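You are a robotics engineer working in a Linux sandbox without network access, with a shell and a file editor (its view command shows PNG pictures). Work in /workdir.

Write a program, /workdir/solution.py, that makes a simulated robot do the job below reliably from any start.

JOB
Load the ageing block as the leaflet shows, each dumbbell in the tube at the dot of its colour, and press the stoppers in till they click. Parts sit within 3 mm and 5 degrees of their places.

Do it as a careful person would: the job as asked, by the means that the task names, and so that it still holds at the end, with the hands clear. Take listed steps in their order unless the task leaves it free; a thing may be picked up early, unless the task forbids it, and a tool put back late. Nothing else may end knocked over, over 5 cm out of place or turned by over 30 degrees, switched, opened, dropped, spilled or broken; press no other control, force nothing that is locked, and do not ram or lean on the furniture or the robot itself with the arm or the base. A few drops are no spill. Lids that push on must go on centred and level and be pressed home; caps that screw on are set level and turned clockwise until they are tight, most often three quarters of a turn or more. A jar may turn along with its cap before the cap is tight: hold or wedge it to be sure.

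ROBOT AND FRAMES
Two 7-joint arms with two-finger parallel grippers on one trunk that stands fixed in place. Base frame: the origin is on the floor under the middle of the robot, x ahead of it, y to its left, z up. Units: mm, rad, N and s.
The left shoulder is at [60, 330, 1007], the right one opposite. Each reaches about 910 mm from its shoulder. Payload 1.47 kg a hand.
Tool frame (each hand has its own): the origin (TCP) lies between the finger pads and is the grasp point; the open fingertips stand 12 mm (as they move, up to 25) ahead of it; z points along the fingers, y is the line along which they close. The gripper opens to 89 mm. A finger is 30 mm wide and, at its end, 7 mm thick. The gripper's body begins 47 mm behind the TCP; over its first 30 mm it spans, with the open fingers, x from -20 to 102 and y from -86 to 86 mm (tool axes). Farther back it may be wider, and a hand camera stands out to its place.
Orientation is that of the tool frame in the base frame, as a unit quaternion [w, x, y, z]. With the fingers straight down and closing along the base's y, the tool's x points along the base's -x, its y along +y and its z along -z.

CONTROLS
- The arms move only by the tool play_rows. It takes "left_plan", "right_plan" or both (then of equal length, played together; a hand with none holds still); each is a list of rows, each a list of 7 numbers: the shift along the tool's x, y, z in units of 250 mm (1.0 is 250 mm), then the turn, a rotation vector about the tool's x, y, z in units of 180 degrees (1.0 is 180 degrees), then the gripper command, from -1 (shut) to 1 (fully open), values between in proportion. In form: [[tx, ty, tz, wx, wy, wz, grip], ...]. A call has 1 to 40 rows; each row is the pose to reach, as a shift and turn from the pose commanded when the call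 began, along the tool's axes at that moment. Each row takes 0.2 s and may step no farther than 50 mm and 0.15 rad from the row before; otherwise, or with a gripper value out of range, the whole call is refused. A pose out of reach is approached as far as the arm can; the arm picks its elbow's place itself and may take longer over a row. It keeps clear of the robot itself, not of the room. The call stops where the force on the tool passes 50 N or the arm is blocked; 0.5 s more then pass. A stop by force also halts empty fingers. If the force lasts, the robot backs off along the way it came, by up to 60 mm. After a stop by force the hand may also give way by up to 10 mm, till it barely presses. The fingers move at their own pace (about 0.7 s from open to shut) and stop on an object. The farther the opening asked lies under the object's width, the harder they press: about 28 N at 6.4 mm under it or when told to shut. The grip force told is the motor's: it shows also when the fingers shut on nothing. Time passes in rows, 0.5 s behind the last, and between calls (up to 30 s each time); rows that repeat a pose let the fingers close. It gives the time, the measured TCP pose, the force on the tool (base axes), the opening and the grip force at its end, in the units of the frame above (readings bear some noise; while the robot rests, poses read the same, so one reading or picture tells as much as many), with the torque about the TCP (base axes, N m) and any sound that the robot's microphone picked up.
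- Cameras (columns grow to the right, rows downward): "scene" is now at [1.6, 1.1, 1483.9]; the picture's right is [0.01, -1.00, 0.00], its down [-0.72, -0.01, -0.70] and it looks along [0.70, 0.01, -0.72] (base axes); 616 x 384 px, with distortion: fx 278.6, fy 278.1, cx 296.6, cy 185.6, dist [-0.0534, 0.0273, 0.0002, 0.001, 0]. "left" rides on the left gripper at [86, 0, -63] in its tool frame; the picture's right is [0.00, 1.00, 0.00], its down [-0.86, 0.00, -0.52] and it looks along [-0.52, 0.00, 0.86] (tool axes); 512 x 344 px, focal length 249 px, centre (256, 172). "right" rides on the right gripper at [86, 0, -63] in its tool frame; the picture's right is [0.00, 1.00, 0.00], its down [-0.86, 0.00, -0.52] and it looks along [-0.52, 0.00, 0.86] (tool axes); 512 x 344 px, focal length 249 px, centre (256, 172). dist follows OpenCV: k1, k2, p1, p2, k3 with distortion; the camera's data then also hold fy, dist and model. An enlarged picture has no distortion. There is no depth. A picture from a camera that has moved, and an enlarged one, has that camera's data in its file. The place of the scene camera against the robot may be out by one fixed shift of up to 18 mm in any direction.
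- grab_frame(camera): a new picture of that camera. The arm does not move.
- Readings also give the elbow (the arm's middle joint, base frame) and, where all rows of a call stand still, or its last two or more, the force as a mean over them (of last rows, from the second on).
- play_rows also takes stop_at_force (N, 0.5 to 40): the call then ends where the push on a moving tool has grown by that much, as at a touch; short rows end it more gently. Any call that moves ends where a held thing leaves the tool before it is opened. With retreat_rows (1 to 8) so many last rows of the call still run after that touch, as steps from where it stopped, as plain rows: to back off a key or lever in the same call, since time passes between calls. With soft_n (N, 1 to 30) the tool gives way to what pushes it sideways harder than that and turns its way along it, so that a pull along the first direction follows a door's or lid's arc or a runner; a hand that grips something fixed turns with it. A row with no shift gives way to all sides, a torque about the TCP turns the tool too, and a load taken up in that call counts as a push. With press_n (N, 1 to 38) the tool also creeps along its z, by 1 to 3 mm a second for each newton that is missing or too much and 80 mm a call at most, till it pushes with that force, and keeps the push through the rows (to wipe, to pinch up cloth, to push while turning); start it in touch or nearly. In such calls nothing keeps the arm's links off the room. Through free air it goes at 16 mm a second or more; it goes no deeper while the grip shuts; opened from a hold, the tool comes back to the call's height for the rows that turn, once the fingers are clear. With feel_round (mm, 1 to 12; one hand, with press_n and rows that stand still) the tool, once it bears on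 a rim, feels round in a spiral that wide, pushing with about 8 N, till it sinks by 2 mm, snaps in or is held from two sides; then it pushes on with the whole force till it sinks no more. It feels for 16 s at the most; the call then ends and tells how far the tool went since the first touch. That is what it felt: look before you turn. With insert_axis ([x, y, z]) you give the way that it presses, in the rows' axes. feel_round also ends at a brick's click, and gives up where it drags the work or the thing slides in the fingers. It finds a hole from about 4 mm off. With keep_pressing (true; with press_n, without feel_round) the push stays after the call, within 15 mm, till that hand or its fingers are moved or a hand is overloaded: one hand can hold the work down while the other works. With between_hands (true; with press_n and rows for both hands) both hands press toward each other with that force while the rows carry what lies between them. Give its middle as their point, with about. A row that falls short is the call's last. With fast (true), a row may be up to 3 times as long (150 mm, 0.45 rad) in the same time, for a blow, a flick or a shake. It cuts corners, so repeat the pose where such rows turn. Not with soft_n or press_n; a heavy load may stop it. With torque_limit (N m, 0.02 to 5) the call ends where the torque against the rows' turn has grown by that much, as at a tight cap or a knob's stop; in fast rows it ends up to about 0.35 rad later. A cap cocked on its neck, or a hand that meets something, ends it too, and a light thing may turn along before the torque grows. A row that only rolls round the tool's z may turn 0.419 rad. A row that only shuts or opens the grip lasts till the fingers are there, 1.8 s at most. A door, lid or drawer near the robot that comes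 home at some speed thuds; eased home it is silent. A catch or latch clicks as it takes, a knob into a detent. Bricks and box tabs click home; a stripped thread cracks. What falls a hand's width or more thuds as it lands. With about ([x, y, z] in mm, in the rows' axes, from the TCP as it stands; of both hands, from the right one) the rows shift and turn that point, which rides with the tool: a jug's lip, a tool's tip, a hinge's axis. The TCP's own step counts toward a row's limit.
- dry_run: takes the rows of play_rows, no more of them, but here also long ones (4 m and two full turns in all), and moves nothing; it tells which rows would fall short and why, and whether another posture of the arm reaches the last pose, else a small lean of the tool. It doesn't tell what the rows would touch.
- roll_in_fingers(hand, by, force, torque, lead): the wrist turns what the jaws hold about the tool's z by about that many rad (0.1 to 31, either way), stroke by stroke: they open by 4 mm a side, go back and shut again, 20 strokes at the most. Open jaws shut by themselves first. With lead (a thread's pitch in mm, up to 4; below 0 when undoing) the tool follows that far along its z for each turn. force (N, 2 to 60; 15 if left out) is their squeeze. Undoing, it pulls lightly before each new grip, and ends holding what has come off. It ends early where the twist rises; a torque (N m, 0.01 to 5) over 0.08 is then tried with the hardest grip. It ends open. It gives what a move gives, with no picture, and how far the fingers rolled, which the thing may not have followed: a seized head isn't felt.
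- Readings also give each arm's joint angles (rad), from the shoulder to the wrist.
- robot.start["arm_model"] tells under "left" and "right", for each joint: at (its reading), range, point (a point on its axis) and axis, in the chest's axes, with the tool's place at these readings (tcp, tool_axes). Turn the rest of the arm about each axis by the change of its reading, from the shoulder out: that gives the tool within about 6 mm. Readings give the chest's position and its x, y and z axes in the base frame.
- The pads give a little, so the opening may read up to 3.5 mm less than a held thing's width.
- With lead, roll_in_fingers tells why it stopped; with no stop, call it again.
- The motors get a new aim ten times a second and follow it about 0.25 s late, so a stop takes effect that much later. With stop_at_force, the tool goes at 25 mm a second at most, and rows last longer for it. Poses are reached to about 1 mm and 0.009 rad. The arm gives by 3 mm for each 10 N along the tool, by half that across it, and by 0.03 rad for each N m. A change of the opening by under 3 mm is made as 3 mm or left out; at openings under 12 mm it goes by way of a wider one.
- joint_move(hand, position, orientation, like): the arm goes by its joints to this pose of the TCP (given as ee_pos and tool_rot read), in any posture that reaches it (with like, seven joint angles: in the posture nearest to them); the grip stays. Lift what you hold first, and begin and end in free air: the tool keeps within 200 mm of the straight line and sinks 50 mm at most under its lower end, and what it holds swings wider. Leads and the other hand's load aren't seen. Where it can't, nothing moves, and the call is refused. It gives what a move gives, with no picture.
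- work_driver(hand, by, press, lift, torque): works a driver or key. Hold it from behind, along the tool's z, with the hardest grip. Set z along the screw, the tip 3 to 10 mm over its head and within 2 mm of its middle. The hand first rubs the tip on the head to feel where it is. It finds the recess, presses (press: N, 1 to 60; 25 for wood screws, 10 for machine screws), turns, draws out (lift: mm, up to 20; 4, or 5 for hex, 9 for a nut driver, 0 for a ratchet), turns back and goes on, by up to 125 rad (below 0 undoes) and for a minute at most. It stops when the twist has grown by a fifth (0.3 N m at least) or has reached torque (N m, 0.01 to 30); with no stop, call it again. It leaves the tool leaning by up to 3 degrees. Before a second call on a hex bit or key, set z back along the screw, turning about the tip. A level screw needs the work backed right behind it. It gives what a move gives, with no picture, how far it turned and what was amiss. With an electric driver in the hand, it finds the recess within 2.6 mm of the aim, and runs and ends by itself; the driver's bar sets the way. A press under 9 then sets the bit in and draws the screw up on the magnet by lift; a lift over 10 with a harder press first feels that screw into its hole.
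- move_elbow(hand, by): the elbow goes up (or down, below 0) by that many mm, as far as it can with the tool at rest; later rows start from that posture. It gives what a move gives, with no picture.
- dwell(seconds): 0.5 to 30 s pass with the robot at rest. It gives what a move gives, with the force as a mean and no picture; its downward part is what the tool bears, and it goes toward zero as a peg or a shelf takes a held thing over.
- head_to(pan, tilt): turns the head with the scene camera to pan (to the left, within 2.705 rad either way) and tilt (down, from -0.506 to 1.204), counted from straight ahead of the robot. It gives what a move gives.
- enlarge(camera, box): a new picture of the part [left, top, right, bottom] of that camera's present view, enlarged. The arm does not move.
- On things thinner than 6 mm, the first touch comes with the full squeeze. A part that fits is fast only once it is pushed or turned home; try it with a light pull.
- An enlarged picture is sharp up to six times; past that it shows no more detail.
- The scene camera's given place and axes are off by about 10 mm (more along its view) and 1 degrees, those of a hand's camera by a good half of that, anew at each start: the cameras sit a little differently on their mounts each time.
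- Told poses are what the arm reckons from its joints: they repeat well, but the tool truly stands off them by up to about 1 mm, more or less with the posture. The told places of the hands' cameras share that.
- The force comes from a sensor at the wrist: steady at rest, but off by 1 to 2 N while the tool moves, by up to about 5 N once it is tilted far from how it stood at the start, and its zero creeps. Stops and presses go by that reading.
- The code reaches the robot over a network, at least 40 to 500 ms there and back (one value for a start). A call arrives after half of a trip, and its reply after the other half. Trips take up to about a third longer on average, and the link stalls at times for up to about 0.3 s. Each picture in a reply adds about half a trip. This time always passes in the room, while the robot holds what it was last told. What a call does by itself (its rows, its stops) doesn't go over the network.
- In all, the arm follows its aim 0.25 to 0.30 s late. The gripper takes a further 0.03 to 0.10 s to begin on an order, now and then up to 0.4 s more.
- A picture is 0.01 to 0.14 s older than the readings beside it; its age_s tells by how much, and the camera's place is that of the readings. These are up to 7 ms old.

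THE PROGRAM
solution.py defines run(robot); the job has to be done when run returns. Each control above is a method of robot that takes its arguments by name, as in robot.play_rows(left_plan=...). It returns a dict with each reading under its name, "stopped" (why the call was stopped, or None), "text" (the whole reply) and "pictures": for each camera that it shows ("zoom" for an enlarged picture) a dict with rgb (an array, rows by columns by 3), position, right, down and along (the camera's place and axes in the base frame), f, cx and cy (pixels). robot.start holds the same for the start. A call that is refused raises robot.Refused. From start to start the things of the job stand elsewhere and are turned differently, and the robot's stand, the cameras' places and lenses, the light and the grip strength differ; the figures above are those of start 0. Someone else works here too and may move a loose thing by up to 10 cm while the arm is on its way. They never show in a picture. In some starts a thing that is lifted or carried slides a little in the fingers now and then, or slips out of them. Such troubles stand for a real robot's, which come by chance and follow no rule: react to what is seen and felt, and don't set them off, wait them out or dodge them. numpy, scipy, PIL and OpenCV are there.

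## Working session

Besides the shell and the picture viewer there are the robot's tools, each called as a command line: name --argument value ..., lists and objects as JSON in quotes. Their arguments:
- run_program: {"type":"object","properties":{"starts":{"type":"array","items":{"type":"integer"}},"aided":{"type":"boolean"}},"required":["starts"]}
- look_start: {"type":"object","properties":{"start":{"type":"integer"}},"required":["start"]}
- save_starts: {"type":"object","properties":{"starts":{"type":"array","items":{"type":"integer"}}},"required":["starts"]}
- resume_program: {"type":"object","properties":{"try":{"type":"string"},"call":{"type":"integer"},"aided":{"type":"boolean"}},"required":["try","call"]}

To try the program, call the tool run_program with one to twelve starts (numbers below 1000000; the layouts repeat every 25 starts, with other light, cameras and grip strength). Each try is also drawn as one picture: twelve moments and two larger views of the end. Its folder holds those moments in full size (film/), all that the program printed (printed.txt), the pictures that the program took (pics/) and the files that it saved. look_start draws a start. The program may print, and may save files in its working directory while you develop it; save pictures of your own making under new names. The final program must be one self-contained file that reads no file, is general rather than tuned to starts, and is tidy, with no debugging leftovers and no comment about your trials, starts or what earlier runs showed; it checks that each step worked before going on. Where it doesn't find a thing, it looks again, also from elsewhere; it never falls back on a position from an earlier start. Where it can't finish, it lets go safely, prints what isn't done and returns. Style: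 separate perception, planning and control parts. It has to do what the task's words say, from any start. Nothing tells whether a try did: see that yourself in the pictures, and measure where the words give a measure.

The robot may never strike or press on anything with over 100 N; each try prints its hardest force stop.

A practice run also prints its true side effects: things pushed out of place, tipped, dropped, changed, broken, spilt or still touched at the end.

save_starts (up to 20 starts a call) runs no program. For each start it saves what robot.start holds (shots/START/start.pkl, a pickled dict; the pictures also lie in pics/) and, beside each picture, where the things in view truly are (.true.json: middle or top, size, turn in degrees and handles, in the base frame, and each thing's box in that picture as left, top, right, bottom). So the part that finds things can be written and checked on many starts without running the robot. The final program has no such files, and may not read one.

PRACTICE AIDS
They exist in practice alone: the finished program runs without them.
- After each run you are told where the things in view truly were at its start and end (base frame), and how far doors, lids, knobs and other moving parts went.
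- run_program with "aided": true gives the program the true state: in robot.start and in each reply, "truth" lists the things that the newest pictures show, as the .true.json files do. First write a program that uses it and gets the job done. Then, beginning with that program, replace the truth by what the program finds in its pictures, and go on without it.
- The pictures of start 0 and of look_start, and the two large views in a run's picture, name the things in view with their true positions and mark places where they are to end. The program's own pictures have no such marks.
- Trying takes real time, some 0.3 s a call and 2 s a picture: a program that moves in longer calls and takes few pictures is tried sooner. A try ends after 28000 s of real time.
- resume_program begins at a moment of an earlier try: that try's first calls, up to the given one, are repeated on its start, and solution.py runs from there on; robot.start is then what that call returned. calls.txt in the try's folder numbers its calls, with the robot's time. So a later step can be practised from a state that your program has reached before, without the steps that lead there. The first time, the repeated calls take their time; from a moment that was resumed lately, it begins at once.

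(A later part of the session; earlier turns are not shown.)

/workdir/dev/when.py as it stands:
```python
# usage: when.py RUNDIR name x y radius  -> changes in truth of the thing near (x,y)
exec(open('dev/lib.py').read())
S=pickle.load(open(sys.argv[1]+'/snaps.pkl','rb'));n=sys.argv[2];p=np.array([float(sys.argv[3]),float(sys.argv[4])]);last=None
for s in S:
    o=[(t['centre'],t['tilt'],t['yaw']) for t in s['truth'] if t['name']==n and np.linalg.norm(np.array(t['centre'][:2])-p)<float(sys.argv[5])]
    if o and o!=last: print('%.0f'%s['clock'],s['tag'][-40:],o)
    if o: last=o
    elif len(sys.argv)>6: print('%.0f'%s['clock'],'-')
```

View /workdir/pics/s.png

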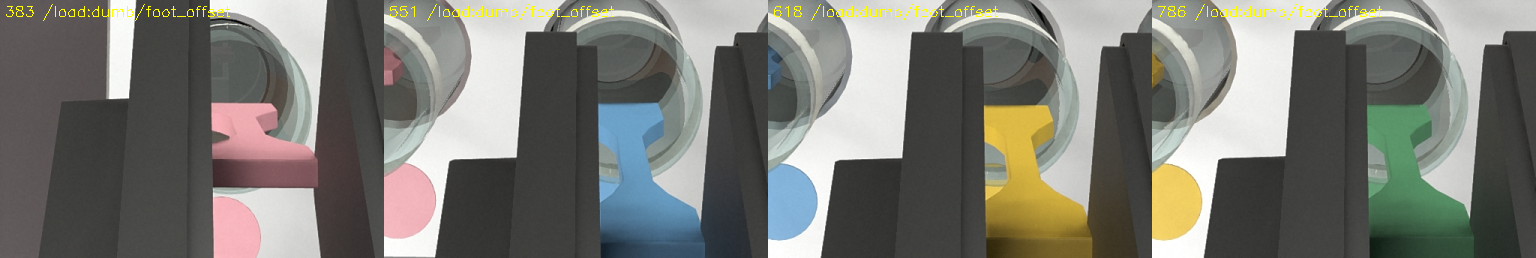

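```bash
cd /workdir; f(){ awk -v a=$2 -v b=$3 '$1>=a && $1<=b' runs/031_start$1/log.txt | sed 's/array//g; s/  */ /g' | cut -c1-170; }; echo == 61; f 61 440 570; grep -B3 "SETBACK vent" runs/031_start61/log.txt | grep -E "track block|vent pipe [0-9] " | cut -c1-100; grep -E "vent pipe [0-9] (l|r)" runs/031_start61/log.txt | tail -9; echo == 50; f 50 1520 1700; python3 dev/when.py runs/031_start50 "small dumbbell" 709 157 15 | cut -c1-120
```

```text
== 61
 453.9 insert [0. 0. 0.] 3 0.6 [-0.1 0.8 1.5]
 457.6 locate tube [-0.8 -0.25 0. ] 0.77 0.57
 460.3 placed tube 3 (([-2.01, 0.07, -0.2 ]), 0, 57)
 460.3 mouth None
 460.3 slant None
 460.3 dumbbell 2 left t40 h1>-71 c2 w12.3 z1033
 467.1 track rack [-0.81 -0.48 0. 0. ] 0.95/0.95 0.86
 471.6 locate dumbbell [-0.02 0.19 0. ] 1.05 0.96
 490.1 STOPPED stopped in row 4 (left hand): the held thing left the tool; the commanded pose is now the measured one [ 657.7 368.5 1026.4] [-0.119, 0.016, 0.056, 2.161, 
 492.9 !! SETBACK dumbbell 0 stopped in row 4 (left hand): the held thing left the tool; the commanded pose is now the measured one
 499.7 see block [667.37 150.52 830.2 3.48] 1.18 0.99 [0.25 0.25]
 505.7 track block [ 0.29 -0.07 0. 0. ] 0.98/0.98 0.76
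 505.7 dumbbell [ 0.09 -0.01 -0.07] [ 5.61 -4.43 0. ] 80.8125 0.49 [ 8.42 -5.7 0. ]
 515.6 track block [-0.06 -0.23 0. 0. ] 1.00/1.00 0.78
 515.6 dumbbell [ 0.09 -0.01 -0.07] [ 6.78 -3.4 0. ] 73.0625 0.51 [ 8.82 -5.33 0. ]
 515.6 looked 0 None TRUE None
 522.9 see rack [697.18 396.18 830.2 4.72] 0.90 0.87 [-0.02 0.75]
 529.5 locate dumbbell [-0.4 0.01 0. ] 1.07 1.00
 529.5 mouth None
 529.5 slant None
 529.5 dumbbell 2 left t48 h1>-71 c2 w12.3 z1033
 536.6 track rack [ 0.07 -0.45 0. -0. ] 0.94/0.94 0.83
 541.2 locate dumbbell [2.81 1.4 0. ] 0.96 0.88
 563.2 track block [-0.65 0.05 0. -0. ] 0.84/0.84 0.78
 563.2 foot [ 3.37 -1.12 0. ] -5 0.64 0.59
 563.2 held insert [-2. 3.11 0.65] 1 w 12.4
1585.7 !! SETBACK vent pipe 0 the block isn't where it was
1711.0 !! SETBACK vent pipe 0 the block isn't where it was
1843.7 !! SETBACK vent pipe 0 the block isn't where it was
1981.7 !! SETBACK vent pipe 0 the block isn't where it was
 796.2 vent pipe 0 right t40 h20>35 c0 w7 z1047
1500.7 vent pipe 0 left t48 h-30>-15 c1 w7 z1047
1632.1 vent pipe 0 left t55 h-30>-15 c1 w7 z1047
1758.7 vent pipe 0 right t62 h20>30 c2 w7 z1047
1898.4 vent pipe 0 left t62 h-30>-15 c2 w7 z1047
2028.6 vent pipe 0 left t48 h-30>-20 c1 w7 z1047
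2103.8 vent pipe 1 right t40 h20>35 c0 w7 z1084
2188.3 vent pipe 2 right t31 h15>35 c0 w7 z1084
== 50
1522.2 track block [ 0.16 0.36 0. -0. ] 0.61/0.61 0.47
1522.2 locate thermometer [-0.67 -7.39 0. ] 0.13 0.07
1536.7 see tray [ 631.21 -137.12 830.55 4.92] 0.87 0.74 [-0.05 0.59]
1541.9 locate thermometer [1.33 3.12 0. ] 1.13 0.70
1541.9 mouth None
1546.8 track tray [-0.19 0.2 0. 0. ] 0.85/0.85 0.69
1546.8 locate thermometer [2.72 1.08 0. ] 1.18 0.67
1546.8 slant [2.72 1.08 0. ]
1546.8 thermometer 0 right t74 h25>80 c24 w36 z1030
1555.1 track tray [ 0.07 0.1 0. -0. ] 0.44/0.44 0.43
1558.2 locate thermometer [-0.29 0.47 0. ] 1.06 0.77
1580.0 track block [-1.98 0.28 0. -0.01] 0.22/0.22 0.23
1580.0 held insert [ 1.23 -0.67 -2.13] 3 w 35.7
1594.5 insert [0. 0. 0.] 3 15.8 [-0.3 0.1 -0.2]
1597.8 insert [0. 0. 0.] 5 8.1 [-0.5 -0.6 0.6]
1606.0 insert [2. 0. 0.] 3 38.6 [-1.3 1.3 -0.2]
1614.6 insert [2. 0. 0.] 5 9.9 [-3.6 -0.1 -0.2]
1626.9 insert [1. 1.73 0. ] 3 22.3 [ 1.1 0.4 -0.7]
1629.9 insert [1. 1.73 0. ] 5 17.8 [ 0.5 -0.3 0.8]
1638.2 insert [-1. 1.73 0. ] 3 37.6 [ 0.5 0.3 -0.5]
1646.5 insert [-1. 1.73 0. ] 5 11.5 [ 2.2 -1.3 -0.2]
1654.7 insert [-2. 0. 0.] 3 36.7 [ 2.3 0.7 -0.8]
1666.3 insert [-2. 0. 0.] 5 3.3 [ 4.4 -2.5 3.2]
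1669.3 locate thermometer [-1.59 -0.66 0. ] 1.05 0.75
1671.2 placed thermometer 0 (([ 1.85, 0.35, -1.05]), 3, -5)
403 /load:dumb/follow [([708.0, 157.0, 982.0], 0, -18.0)]
441 /load:dumb/look_into_tube/follow [([710.0, 161.0, 879.0], 7, -18.0)]
509 /load:dumb/stand_up/put_back/follow [([709.0, 156.0, 879.0], 0, -18.0)]
1669 /load:ther/locate [([708.0, 153.0, 880.0], 8, -11.0)]
1686 closing [([710.0, 152.0, 880.0], 7, -13.0)]
```

```bash
cd /workdir; f(){ awk -v a=$2 -v b=$3 '$1>=a && $1<=b' runs/031_start$1/log.txt | sed 's/array//g; s/  */ /g' | cut -c1-170; }; f 54 360 790 | grep -v "track"
```

```text
 373.3 insert [0. 0. 0.] 3 0.6 [ 1.4 0.2 -0.2]
 376.1 locate tube [ 0.16 -0.92 0. ] 0.84 0.59
 378.7 placed tube 0 (([-0.14, -0.55, -0.51]), 0, -76)
 378.7 mouth None
 378.7 slant None
 378.7 dumbbell 1 left t80 h-19>32 c11 w12.3 z1034
 392.0 dumbbell 1 left t74 h-19>32 c11 w12.3 z1034
 404.9 dumbbell 1 left t68 h-19>32 c12 w12.3 z1034
 414.4 locate dumbbell [-0.55 -0.5 0. ] 1.24 0.90
 433.8 SHORT [ 669.4 3.4 1050. ] [-2.189, -1.171, 2.505, 0.433, 2.613, -1.089, -1.833]
 443.6 held insert [0.32 0.08 0.46] 0 w 12.5
 450.8 insert [0. 0. 0.] 3 14.8 [1.8 0.9 0. ]
 452.4 insert [0. 0. 0.] 5 14.8 [1.8 0.5 0. ]
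 459.5 insert [2. 0. 0.] 3 14.9 [1.7 0.5 0.3]
 461.1 insert [2. 0. 0.] 5 14.9 [2. 0.7 0.5]
 468.4 insert [1. 1.73 0. ] 3 14.8 [1.8 0.5 0.1]
 470.0 insert [1. 1.73 0. ] 5 14.8 [1.8 0.3 0.3]
 477.1 insert [-1. 1.73 0. ] 3 15.1 [1.7 0.6 0.1]
 478.6 insert [-1. 1.73 0. ] 5 15.0 [1.5 0.5 0.4]
 485.9 insert [-2. 0. 0.] 3 14.8 [1.8 0.3 0.1]
 487.5 insert [-2. 0. 0.] 5 14.8 [2. 0.1 0.3]
 494.5 insert [-1. -1.73 0. ] 3 14.9 [1.8 0.3 0.1]
 496.1 insert [-1. -1.73 0. ] 5 14.9 [1.7 0.3 0. ]
 503.4 insert [ 1. -1.73 0. ] 3 14.8 [1.8 0.1 0.2]
 505.0 insert [ 1. -1.73 0. ] 5 14.8 [1.8 0.1 0.2]
 512.3 insert [4. 0. 0.] 3 14.9 [1.9 0.4 0.5]
 513.9 insert [4. 0. 0.] 5 14.9 [2. 0.1 0.4]
 521.0 insert [2. 3.46 0. ] 3 14.9 [1.8 0.4 0. ]
 522.6 insert [2. 3.46 0. ] 5 14.9 [1.8 0.3 0.5]
 529.6 insert [-2. 3.46 0. ] 3 15.0 [1.6 0.2 0.3]
 531.2 insert [-2. 3.46 0. ] 5 14.5 [ 1.6 0.4 -0.5]
 539.9 insert [-4. 0. 0.] 3 0.2 [ 1.5 0.3 -0.4]
 543.9 !! SETBACK dumbbell 3 the arm fell short
 554.7 see block [662.72 -53.54 830.51 5.27] 1.17 0.99 [0.17 0.12]
 558.9 dumbbell [ 0.08 -0.01 -0.07] [ 7.73 -0.27 0. ] 62.125 0.46 [10.69 -0.33 0. ]
 564.8 dumbbell [ 0.08 -0.01 -0.07] [6.68 2.36 0. ] 66.5625 0.47 [9.28 4.26 0. ]
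 564.8 looked 3 None TRUE None
 577.8 see rack [676.23 264.77 830.51 4.39] 0.88 0.88 [-0.05 0.81]
 583.4 locate dumbbell [-4. 0.91 0. ] 1.10 0.96
 583.4 mouth None
 583.4 slant None
 583.4 dumbbell 1 left t62 h-19>32 c16 w12.3 z1034
 593.5 locate dumbbell [-0.11 -0.42 0. ] 1.16 0.90
 615.2 foot [ 1.31 -0.1 0. ] -30 0.66 0.67
 615.2 held insert [-1.57 -1.43 0.16] 4 w 12.5
 640.5 insert [0. 0. 0.] 3 -0.4 [ 1.3 0.3 -0.5]
 661.9 dumbbell [-0.12 0.17 -0.04] [4.74 2.47 0. ] 106.4375 0.83 [8.46 4.56 0. ]
 661.9 looked 3 (([8.46, 4.56, 0. ]), ([ 0.91, 0.42, -0. ])) TRUE (([ 3.01, 0.5 , -0.51]), 12, -6)
 666.7 dumbbell [-0.12 0.17 -0.04] [4.89 2.5 0. ] 104.4375 0.85 [8.79 4.18 0. ]
 666.7 looked 3 (([8.79, 4.18, 0. ]), ([ 0.91, 0.42, -0. ])) TRUE (([ 3.02, 0.53, -0.51]), 12, -6)
 666.7 vent pipe 0 right t31 h10>20 c0 w7 z1047
 678.2 locate vent pipe [-0.78 -0.2 0. ] 1.12 0.94
 715.7 touch [ 0.11 0.27 -1.59] [0.5 0.17 3.16]
 715.7 touch [699.0, -93.0, 879.0] 13 -64.0
 719.7 drawn [-8.83 -4.12 0. ] [-8.69 -3.73 -0.69] [ 0.41 -0.02 3.53]
 719.7 drawn [695.0, -95.0, 879.0] 6 -64.0
 721.9 lifted [699.0, -93.0, 879.0] 13 -63.0
 734.0 held insert [1.48 0.11 0.68] 0 w 6.7
 750.7 insert [0. 0. 0.] 3 -0.6 [-0.1 1.3 0.8]
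 758.9 dumbbell [-0.12 0.17 -0.04] [4.48 2.41 0. ] 110.375 0.82 [8.7 4.36 0. ]
 758.9 looked 3 (([8.7 , 4.36, 0. ]), ([ 0.91, 0.42, -0. ])) TRUE (([ 1.94, 0.64, -0.51]), 13, -5)
 758.9 vent pipe 0 right t22 h10>20 c0 w7 z1047
 769.6 locate vent pipe [ 0.55 -0.46 0. ] 0.99 0.86
```

```bash
cd /workdir; cat runs/01[456]*/printed.txt | grep -o -E "(edge|face)[0-9]+:[0-9]+" | sort | uniq -c | tr '\n' ';'; echo; for f in runs/01[4]*/log.txt; do grep -A4 -E "dumbbell [0-9] (face|edge)" $f | grep -E "dumbbell|placed" | paste - - | awk '{$1="";$2="";$3="";print}' | sed 's/  */ /g' | cut -c1-80; done | sort | head -40; grep -B6 "SETBACK vent" runs/031_start61/log.txt | grep -E "track block" | cut -c1-80;  awk '$1>1500 && $1<1586' runs/031_start61/log.txt | cut -c1-100 | head
```

```text
      8 edge31:0;      1 edge31:7;      2 edge40:0;      1 edge48:0;      1 edge68:6;      8 face31:0;      1 face31:6;      4 face31:7;      2 face31:8;      1 face40:0;      1 face40:6;
 0.] 0 -54.0 399.8 dumbbell 3 face left t31 h102>-54 c3
 0.] 0 126.0
 edge left t31 h-18>32 c1 placed [1. 0. 0.] 0 -59.0
 edge left t31 h-5>72 c2 placed [1. 0. 0.] 0 -19.0
 edge left t31 h-5>72 c2 placed [1. 1. 0.] 0 -17.0
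 edge left t31 h0>71 c2 placed [2. 1. 0.] 0 -16.0
 edge left t31 h12>-15 c0 placed [2. 1. 0.] 0 -104.0
 edge left t31 h4>-70 c1 placed [-2. 4. 0.] 7 -158.0
 edge left t31 h5>5 c0 placed [0. 1. 0.] 0 -84.0
 edge left t31 h5>5 c0 placed [1. 0. 0.] 0 -86.0
 edge left t40 h12>36 c1 placed [ 0. -1. 0.] 0 -54.0
 edge left t40 h4>-70 c1 placed [0. 2. 1.] 0 -159.0
 edge left t48 h-18>32 c2 placed [2. 0. 0.] 0 -58.0
 edge right t68 h-5>68 c4 placed [2. 5. 0.] 6 -22.0
 face left t31 h-78>-105 c4 placed [ 0. -1. 0.] 0 -105.0
 face left t31 h-86>20 c3 placed [0. 0. 0.] 0 20.0
 face left t31 h102>-105 c5
 face left t31 h102>-54 c2 353.7 dumbbell 2 edge left t31 h12>36 c1
 face left t31 h71>-58 c2 placed [-3. -2. 0.] 8 122.0
 face left t31 h85>-18 c2 placed [0. 0. 0.] 0 162.0
 face left t31 h85>-18 c2 placed [1. 4. 0.] 8 161.0
 face left t31 h85>-22 c2 placed [ 1. -1. 0.] 0 158.0
 face left t31 h85>-22 c2 placed [2. 4. 0.] 7 158.0
 face left t31 h85>-22 c2 placed [2. 5. 0.] 7 158.0
 face left t31 h90>-19 c2 placed [ 1. -1. 0.] 0 161.0
 face left t31 h90>-19 c2 placed [0. 0. 0.] 0 161.0
 face left t31 h90>-19 c2 placed [2. 4. 0.] 7 161.0
 face left t31 h94>20 c3 placed [-1. 5. 0.] 6 -159.0
 face left t31 h95>-85 c3 placed [5. 0. 0.] 7 95.0
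 face left t40 h-85>-85 c4 placed [0. 0. 0.] 0 -85.0
 face left t40 h72>-58 c2 placed [5. 2. 0.] 6 122.0
1546.3   track block [ 0.18 -0.59  0.    0.  ] 0.11/0.17 0.21
1671.0   track block [-0.76  0.02  0.   -0.01] 0.12/0.20 0.18
1805.2   track block [-1.45  2.45  0.   -0.11] 0.06/0.18 0.10
1943.3   track block [ 6.03 -1.18  0.    0.07] 0.06/0.16 0.09
1500.7   track block [ 1.4  -1.61  0.    0.  ] 0.82/0.82 0.71
1500.7   locate stopper [0.27 0.52 0.  ] 1.15 0.99
1500.7   mouth [0.27 0.52 0.  ]
1500.7   slant None
1500.7 vent pipe 0 left t48 h-30>-15 c1 w7 z1047
1515.0   track tray [ 1.36 -1.52  0.   -0.  ] 0.88/0.88 0.69
1519.6   locate vent pipe [-0.54 -0.44  0.  ] 1.08 1.00
1546.3   track block [ 0.18 -0.59  0.    0.  ] 0.11/0.17 0.21
1546.3   see block [768.   253.47 830.2    4.76] 0.29 0.24 [-0.02  0.04]
1553.2   track tray [0.11 0.11 0.   0.  ] 0.53/0.53 0.54
```

```bash
cd /workdir && wc -l src/*.py dev/*.py && cat mk.sh && cat src/a_head.py src/b_see.py
```

```text
   104 src/a_head.py
   246 src/b_see.py
   248 src/c_plan.py
   146 src/d_ctrl.py
   486 src/e_job.py
    34 dev/base0.py
    48 dev/base1.py
    42 dev/collect.py
     5 dev/dbg.py
    53 dev/drop.py
    22 dev/fing.py
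    13 dev/glass.py
    94 dev/hook.py
    22 dev/lib.py
    13 dev/mkstate.py
     7 dev/mv.py
   122 dev/p0.py
     6 dev/pl.py
     3 dev/sn.py
    11 dev/snaps.py
     9 dev/state.py
    17 dev/t1.py
    21 dev/t2.py
    38 dev/t3.py
    25 dev/t4.py
    23 dev/t5.py
    12 dev/t6.py
     7 dev/t7.py
     6 dev/t8.py
    21 dev/t_cal.py
    37 dev/t_geo.py
    28 dev/t_plan.py
     9 dev/t_th.py
   146 dev/tjob.py
     9 dev/tl.py
     8 dev/when.py
    25 dev/x1.py
    23 dev/x2.py
    22 dev/x3.py
    15 dev/x4.py
    30 dev/x5.py
     6 dev/x6.py
  2262 total
#!/bin/sh
cd /workdir; cat src/a_head.py src/b_see.py src/c_plan.py src/d_ctrl.py src/e_job.py dev/hook.py $1 > solution.py; python3 -m py_compile solution.py
import itertools
from contextlib import contextmanager, suppress
from dataclasses import dataclass, field, replace

import cv2
import numpy as np
from scipy import ndimage
from scipy.optimize import least_squares, linear_sum_assignment
from scipy.spatial.transform import Rotation

UP = np.array([0.0, 0.0, 1.0])
FLAT = np.array([1.0, 1.0, 0.0])
SIDES = ("left", "right")


def turn(vector):
    return Rotation.from_rotvec(vector).as_matrix()


def turn_vector(matrix):
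    return Rotation.from_matrix(matrix).as_rotvec()


def level(angle):
    """Horizontal unit vector(s) at an angle from the base's x axis."""
    return np.stack([np.cos(angle), np.sin(angle), np.zeros_like(angle)], axis=-1)


def wrapped(angle, period=2 * np.pi):
    return (angle + period / 2) % period - period / 2


def flat_distance(a, b):
    return np.linalg.norm((np.asarray(a) - b)[..., :2], axis=-1)


@dataclass(frozen=True)
class Pose:
    position: np.ndarray
    axes: np.ndarray

    def shifted(self, shift):
        return Pose(self.position + shift, self.axes)

    def point(self, offset):
        return self.position + self.axes @ offset

    def at_height(self, height):
        return self.shifted((height - self.position[2]) * UP)

    @property
    def heading(self):
        return np.arctan2(self.axes[0, 1], -self.axes[1, 1])

    def turned(self, vector, about):
        return Pose(about + turn(vector) @ (self.position - about), turn(vector) @ self.axes)

    def towards(self, other, share):
        swing = turn_vector(self.axes.T @ other.axes)
        return Pose(self.position + share * (other.position - self.position), self.axes @ turn(share * swing))


def row(xs, y):
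    return np.array([[x, y, 0.0] for x in xs])


def in_base(place, points):
    """Points given in a thing's own axes, for that thing at a place (x, y, z, yaw)."""
    return points @ turn(place[3] * UP).T + place[:3]


@dataclass(frozen=True, eq=False)
class Kind:
    """One kind of part. Heights count from the bench; slots and seats lie in the axes of board and block."""
    name: str
    width: float
    length: float
    grip_depths: tuple
    board: str
    slots: np.ndarray
    stock_top: float
    holder_top: float
    seats: np.ndarray
    seated_top: float
    mouth: float


BLOCK_TOP = 50.0
BOARD_SIZE = np.array([220.0, 160.0])
HOLES = row((-98, -48, 2, 52), 8)
DOTS = row((-98, -48, 2, 52), -26)
COLUMNS = (-81, -27, 27, 81)

TUBE = Kind("tube", 30, 100, (30, 22, 16), "rack", row(COLUMNS, 44), 108, 31, HOLES, 108, BLOCK_TOP)
DUMBBELL = Kind("dumbbell", 12.3, 75, (8,), "rack", row(COLUMNS, -35), 83, 25, HOLES, 86.5, 108)
STOPPER = Kind("stopper", 34, 26, (11, 9), "tray", row(COLUMNS, -32), 34, 8, HOLES, 122.5, 108)
VENT = Kind("vent pipe", 7, 65, (17,), "tray", row((-90, -46, -2, 42), 44), 76, 41, HOLES, 159.5, 122.5)
THERMOMETER = Kind("thermometer", 36, 73, (10, 8), "tray", row((86,), 44), 82, 41, row((103.3,), 8), 82, BLOCK_TOP)
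KINDS = (TUBE, DUMBBELL, STOPPER, VENT, THERMOMETER)
DUMBBELL_THICKNESS = 3.0

FULL_OPENING = 88.8
MOUNT = Pose(np.array([86.0, 0.0, -63.5]), np.array([[0, -0.8563, -0.5165], [1, 0, 0], [0, -0.5165, 0.8563]]))
FOCAL, FRAME = 249.0, np.array([512.0, 344.0])


# ---------------------------------------------------------------- perception

def level_grid(centre, half, step):
    ticks = np.arange(-half, half + 1) * step
    return centre + np.stack(np.broadcast_arrays(ticks[:, None], ticks[None], 0.0), -1)


class View:
    """A picture, with the told place of its camera put right by a shift and a turn in the camera's axes."""

    def __init__(self, picture, correction=np.zeros(6)):
        self.rgb = np.asarray(picture["rgb"], np.float32)
        self.tones = np.log(self.rgb + 20)
        self.focal, self.centre = picture["f"], np.array([picture["cx"], picture["cy"]]) - 0.5
        axes = Rotation.from_matrix(np.column_stack([picture["right"], picture["down"], picture["along"]]))
        self.told = Pose(np.array(picture["position"], float), axes.as_matrix())
        self.correct(correction)

    def correct(self, correction):
        self.position = self.told.position + self.told.axes @ correction[:3]
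        self.axes = self.told.axes @ turn(correction[3:])

    def project(self, points):
        seen = (points - self.position) @ self.axes
        return seen[..., :2] / np.maximum(seen[..., 2:], 1) * self.focal + self.centre

    def shows(self, pixels, margin=2):
        return ((pixels > margin) & (pixels < np.array(self.rgb.shape[1::-1]) - 1 - margin)).all(-1)

    def sample(self, image, pixels):
        return cv2.remap(image, pixels.astype(np.float32), None, cv2.INTER_LINEAR, borderMode=cv2.BORDER_REPLICATE)

    def colour(self, points):
        return np.median(self.sample(self.rgb, self.project(points)[None])[0], axis=0)

    def edge_map(self, centre, half, step):
        """Edge directions (as doubled angles) on a level square round the centre, fading where edges are weak."""
        pixels = self.project(level_grid(centre, half, step))
        coarseness = step * self.focal / max(self.position[2] - centre[2], 50)
        plan = self.sample(cv2.GaussianBlur(self.tones, (0, 0), max(0.6 * coarseness, 0.6)), pixels)
        slope = cv2.Scharr(plan, -1, 0, 1, scale=1 / 32) + 1j * cv2.Scharr(plan, -1, 1, 0, scale=1 / 32)
        power = (abs(slope) ** 2).mean(-1)
        around = cv2.GaussianBlur(power, (0, 0), 1.5)
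        doubled = (slope ** 2).mean(-1) / (0.5 * (power + around) + FAINT_EDGE ** 2) * self.shows(pixels)
        return np.dstack([doubled.real, doubled.imag]).astype(np.float32)

    def edges(self, shape, reach):
        """For each point of a shape the nearest clear edge across it: its pixel, its normal and if there is one."""
        pixels = self.project(shape.points)
        tangent = self.project(shape.points + 0.5 * np.cross(UP, shape.normals)) - pixels
        tangent /= np.linalg.norm(tangent, axis=1, keepdims=True) + 1e-9
        normal = tangent @ [[0, -1], [1, 0]]
        normal *= np.sign((normal * (self.project(shape.points + 0.5 * shape.normals) - pixels)).sum(1))[:, None]
        ticks = np.arange(-int(reach) - 4, int(reach) + 4.1, 0.5)
        lines = pixels[:, None] + normal[:, None] * ticks[:, None]
        profile = np.mean([self.sample(self.rgb, lines + tangent[:, None] * k) for k in (-1.5, 0, 1.5)], 0)
        slope = ndimage.gaussian_filter1d(profile, 2, axis=1, order=1, mode="nearest") * 2
        rise = np.where(shape.bright[:, None], -slope.mean(2), np.sqrt((slope ** 2).mean(2)))
        peaks = (rise >= np.roll(rise, 1, 1)) & (rise > np.roll(rise, -1, 1)) & (abs(ticks) <= reach) & (rise > 1)
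        best = np.argmax(peaks * rise * np.exp(-(ticks / reach) ** 2), 1).clip(1, len(ticks) - 2)
        before, at, after = (rise[np.arange(len(best)), best + k] for k in (-1, 0, 1))
        offset = ticks[best] + 0.25 * (before - after) / np.minimum(before - 2 * at + after, -1e-6)
        return pixels + normal * offset[:, None], normal, peaks.any(1) & self.shows(pixels, reach + 2)


@dataclass(frozen=True)
class Shape:
    """Level outlines as points with outward normals; `bright` marks those that are brighter inside."""
    points: np.ndarray
    normals: np.ndarray
    bright: np.ndarray

    def __add__(self, other):
        return Shape(*map(np.concatenate, zip(vars(self).values(), vars(other).values())))

    def at(self, place, growth=0.0):
        """The shape at a place (x, y, z, yaw), its outlines moved outward by the growth."""
        points = self.points + self.normals * np.reshape(growth, (-1, 1))
        return Shape(in_base(place, points), self.normals @ turn(place[3] * UP).T, self.bright)


def rings(radius, centres=np.zeros(3), count=36, bright=False):
    normals = level(np.arange(count) * 2 * np.pi / count)
    points = (np.reshape(centres, (-1, 1, 3)) + radius * normals).reshape(-1, 3)
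    return Shape(points, np.resize(normals, points.shape), np.full(len(points), bright))


def boxes(length, width, centres=np.zeros(3), spacing=5.0, bright=False):
    points, normals = [], []
    for side, (out, along) in enumerate([(length, width), (width, length)] * 2):
        normal, count = level(side * np.pi / 2), max(int(along / spacing), 1)
        ticks = (np.arange(count) - (count - 1) / 2) * along / (count + 1)
        points += list(normal * out / 2 + np.cross(UP, normal) * ticks[:, None])
        normals += [normal] * count
    points = (np.reshape(centres, (-1, 1, 3)) + points).reshape(-1, 3)
    return Shape(points, np.resize(normals, points.shape), np.full(len(points), bright))


def search(view, shape, centre, span, step, yaws=(0.0,), taken=()):
    """The place within a span of the centre, and off the taken ones, where the shape meets most edges; its score."""
    size = int(np.linalg.norm(shape.points[:, :2], axis=1).max() / step) + 2
    moves = int(span / step) + 1
    layers = {height: view.edge_map(centre + height * UP, size + moves, step) for height in set(shape.points[:, 2])}
    grid = level_grid(centre, moves, step)
    barred = np.any([flat_distance(grid, centre) > span] + [flat_distance(grid, other) < 15 for other in taken], 0)
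    best = (-np.inf, None)
    for yaw in yaws:
        turned, score = shape.at(np.array([0, 0, 0, yaw])), -2.0 * barred
        cells = np.round(turned.points[:, :2] / step).astype(int) + size
        doubled = level(2 * np.arctan2(turned.normals[:, 1], turned.normals[:, 0]))[:, :2]
        for height, edge_map in layers.items():
            pattern, own = np.zeros((2 * size + 1, 2 * size + 1, 2), np.float32), shape.points[:, 2] == height
            np.add.at(pattern, tuple(cells[own].T), doubled[own])
            score = score + cv2.matchTemplate(edge_map, pattern, cv2.TM_CCORR) / len(cells)
        if score.max() > best[0]:
            best = score.max(), np.r_[grid.reshape(-1, 3)[score.argmax()], yaw]
    return best[1], best[0]


def edge_misses(view, shape, edges):
    pixels, normals, found = edges
    return ((view.project(shape.points) - pixels) * normals).sum(1)[found]


def refine(view, shape, place, free=(0, 1, 3)):
    """Fits the free ones of x, y, z and yaw to the edges near the shape; the place and the share that fits."""
    freedom = np.eye(4)[list(free)] * [1, 1, 1, 0.01]
    change = np.zeros(len(free) + 1)
    for reach in (5, 3, 2):
        edges = view.edges(shape.at(place + change[1:] @ freedom, change[0]), reach)

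        def misses(trial):
            return np.r_[edge_misses(view, shape.at(place + trial[1:] @ freedom, trial[0]), edges),
                         trial[0] * 2, trial[1:] * 0.02]

        fit = least_squares(misses, change, loss="cauchy", f_scale=reach / 4)
        change = fit.x
    return place + change[1:] @ freedom, (abs(fit.fun[:-len(change)]) < 1).sum() / len(shape.points)


def calibrate(views, places):
    """From several views of the block: the correction of the camera's mount, the block's place and the misfit."""
    edges = [view.edges(BLOCK_FACE.at(place), 2.5) for view, place in zip(views, places)]
    start = np.r_[np.zeros(6), places[0], 0, 0, np.zeros(6 * len(views))]
    spread = np.r_[6, 6, 10, [0.012] * 3, 50, 50, 30, 1, 1, 1, np.tile([0.25] * 3 + [0.0007] * 3, len(views))]

    def misses(state):
        face, parts = BLOCK_FACE.at(state[6:10], np.where(BLOCK_FACE.bright, *state[10:12])), []
        for view, found, wobble in zip(views, edges, state[12:].reshape(-1, 6)):
            view.correct(state[:6] + wobble)
            parts.append(edge_misses(view, face, found))
        return np.concatenate(parts + [(state - start) / spread * 0.6])

    fit = least_squares(misses, start, loss="soft_l1", x_scale=spread)
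    fit = least_squares(misses, fit.x, loss="cauchy", f_scale=0.7, x_scale=spread)
    return fit.x[:6], fit.x[6:10], np.median(abs(fit.fun[:-len(start)]))


def match_colours(first, second):
    """For each colour of the first set the index of its like in the second."""
    hues = []
    for colours in (first, second):
        tones = np.log(np.array(colours) + 10)
        tones -= tones.mean(1, keepdims=True)
        tones -= tones.mean(0)
        hues.append(tones / np.linalg.norm(tones, axis=1, keepdims=True))
    return linear_sum_assignment(hues[0] @ hues[1].T, maximize=True)[1].tolist()


def see_fixture(view, name, spot):
    """The place of the block, the rack or the tray anywhere near a spot, or None."""
    rough, score = search(view, FIXTURES[name], spot, 170, 3, ALL_ROUND)
    place, share = refine(view, FIXTURES[name], rough)
    rivals = [search(view, shape, place[:3], 6, 3, [place[3]])[1] for other, shape in FIXTURES.items() if other != name]
    log('  see', name, place, '%.2f %.2f' % (score, share), np.array(rivals))
    return place if score > max(0.5, *rivals) and share > 0.55 else None


def follow_fixture(view, name, known):
    """A fixture's place measured anew, or None if it isn't where it was. The hand may hide most of it."""
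    rough, score = search(view, FIXTURES[name], known[:3], 6, 2, known[3] + np.radians([-2, 0, 2]))
    elsewhere = search(view, FIXTURES[name], known[:3], 120, 2, known[3] + np.radians(np.arange(-30, 31, 2)))[1]
    place, share = refine(view, FIXTURES[name], rough)
    log('  track', name, place - known, '%.2f/%.2f %.2f' % (score, elsewhere, share))
    if score < max(0.14, elsewhere - 0.07) or share < 0.14:
        return None
    return place if name == "block" or score > 0.5 else known


def see_part(view, kind, top, span, yaw=0.0, taken=()):
    """The top of an upright part near where it is expected, or None."""
    rough, score = search(view, TOPS[kind], top, span, 0.4 if span < 30 else 0.8, [yaw], taken)
    place, share = refine(view, TOPS[kind], rough, free=(0, 1))
    log('  locate', kind.name, place[:3] - top, '%.2f %.2f' % (score, share))
    return place[:3] if score > (0.42 if kind is TUBE else 0.62) and share > 0.3 else None


def see_dumbbell(view, middle):
    """Looking down a tube: the dumbbell's top and the way that it leans (zero if it stands), or None."""
    grid = level_grid(middle, 46, 0.25)
    tones = cv2.GaussianBlur(view.sample(view.tones, view.project(grid)), (0, 0), 2)
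    inside = flat_distance(grid, middle) < 11.3
    hues = (tones - tones.mean(-1, keepdims=True))[inside]
    hues -= np.median(hues, 0)
    strength = np.linalg.norm(hues, axis=1)
    own = hues[strength > np.percentile(strength, 93)].mean(0)
    patch = grid[inside][hues @ own > 0.55 * own @ own] - middle
    offset = patch.mean(0)
    leans = np.linalg.norm(offset) > 4.2
    rough = offset * (LEANING_TOP / np.linalg.norm(offset) if leans else 1)
    place, score = search(view, TOPS[DUMBBELL], middle + rough, 1.5, 0.3, ALL_ROUND[:72])
    log('  dumbbell', own, offset, len(patch) / 16, '%.2f' % score, place[:3] - middle)
    if score + 2 * np.linalg.norm(own) < 1:
        return None
    across = level(place[3] + np.pi / 2)
    return (place[:3], across * np.sign(across @ offset)) if leans else (middle + offset, np.zeros(3))


def see_foot(view, foot, heading):
    """The lower end of a dumbbell that hangs by its edges, or None if its face isn't in sight."""
    ahead = (view.position - foot) @ level(heading)
    yaw = heading + (ahead < 0) * np.pi
    rough, score = search(view, DUMBBELL_FOOT, foot, 4, 0.25, [yaw])
    place, share = refine(view, DUMBBELL_FOOT, rough, free=(0, 1))
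    log('  foot', place[:3] - foot, '%.0f %.2f %.2f' % (ahead, score, share))
    return place[:3] if abs(ahead) > 15 and score > 0.6 and share > 0.6 else None


FAINT_EDGE = 0.012
LEANING_TOP = 9.2
ALL_ROUND = np.radians(np.arange(0, 360, 2.5))
BLOCK_FACE = boxes(250, 80, BLOCK_TOP * UP, bright=True) + rings(9, DOTS + BLOCK_TOP * UP, 24)
BOARD = boxes(*BOARD_SIZE, 8 * UP) + boxes(90.5, 13, [-60, -72, 8])
FIXTURES = {"block": BLOCK_FACE + rings(16.3, HOLES + BLOCK_TOP * UP, 16),
            "rack": BOARD + boxes(210, 44, [0, 44, 30.5]) + boxes(21.5, 14, DUMBBELL.slots + 24.5 * UP, 3),
            "tray": BOARD + boxes(210, 28, [0, 44, 41]) + rings(17, STOPPER.slots + 34 * UP, 12)}
DUMBBELL_FOOT = Shape(np.array([[1.5, y, 0] for y in range(-5, 6)]
                               + [[1.5, y, z] for y in (-6.2, 6.2) for z in range(2, 10)]),
                      np.repeat([[1.0, 0, 0], [0, -1, 0], [0, 1, 0]], [11, 8, 8], axis=0), np.full(27, False))
TOPS = {TUBE: rings(15, count=48) + rings(13, count=48) + rings(15.2, [-8 * UP, -16 * UP], 48),
        DUMBBELL: boxes(12.4, 3.1, spacing=0.6),
        STOPPER: rings(17, -UP, 48) + rings(5.65) + rings(4, -1.65 * UP),
        VENT: rings(3.5, count=24) + rings(1.8, count=24) + rings(7.5, -22 * UP, 24),
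        THERMOMETER: rings(16.5, count=60, bright=True)}
```

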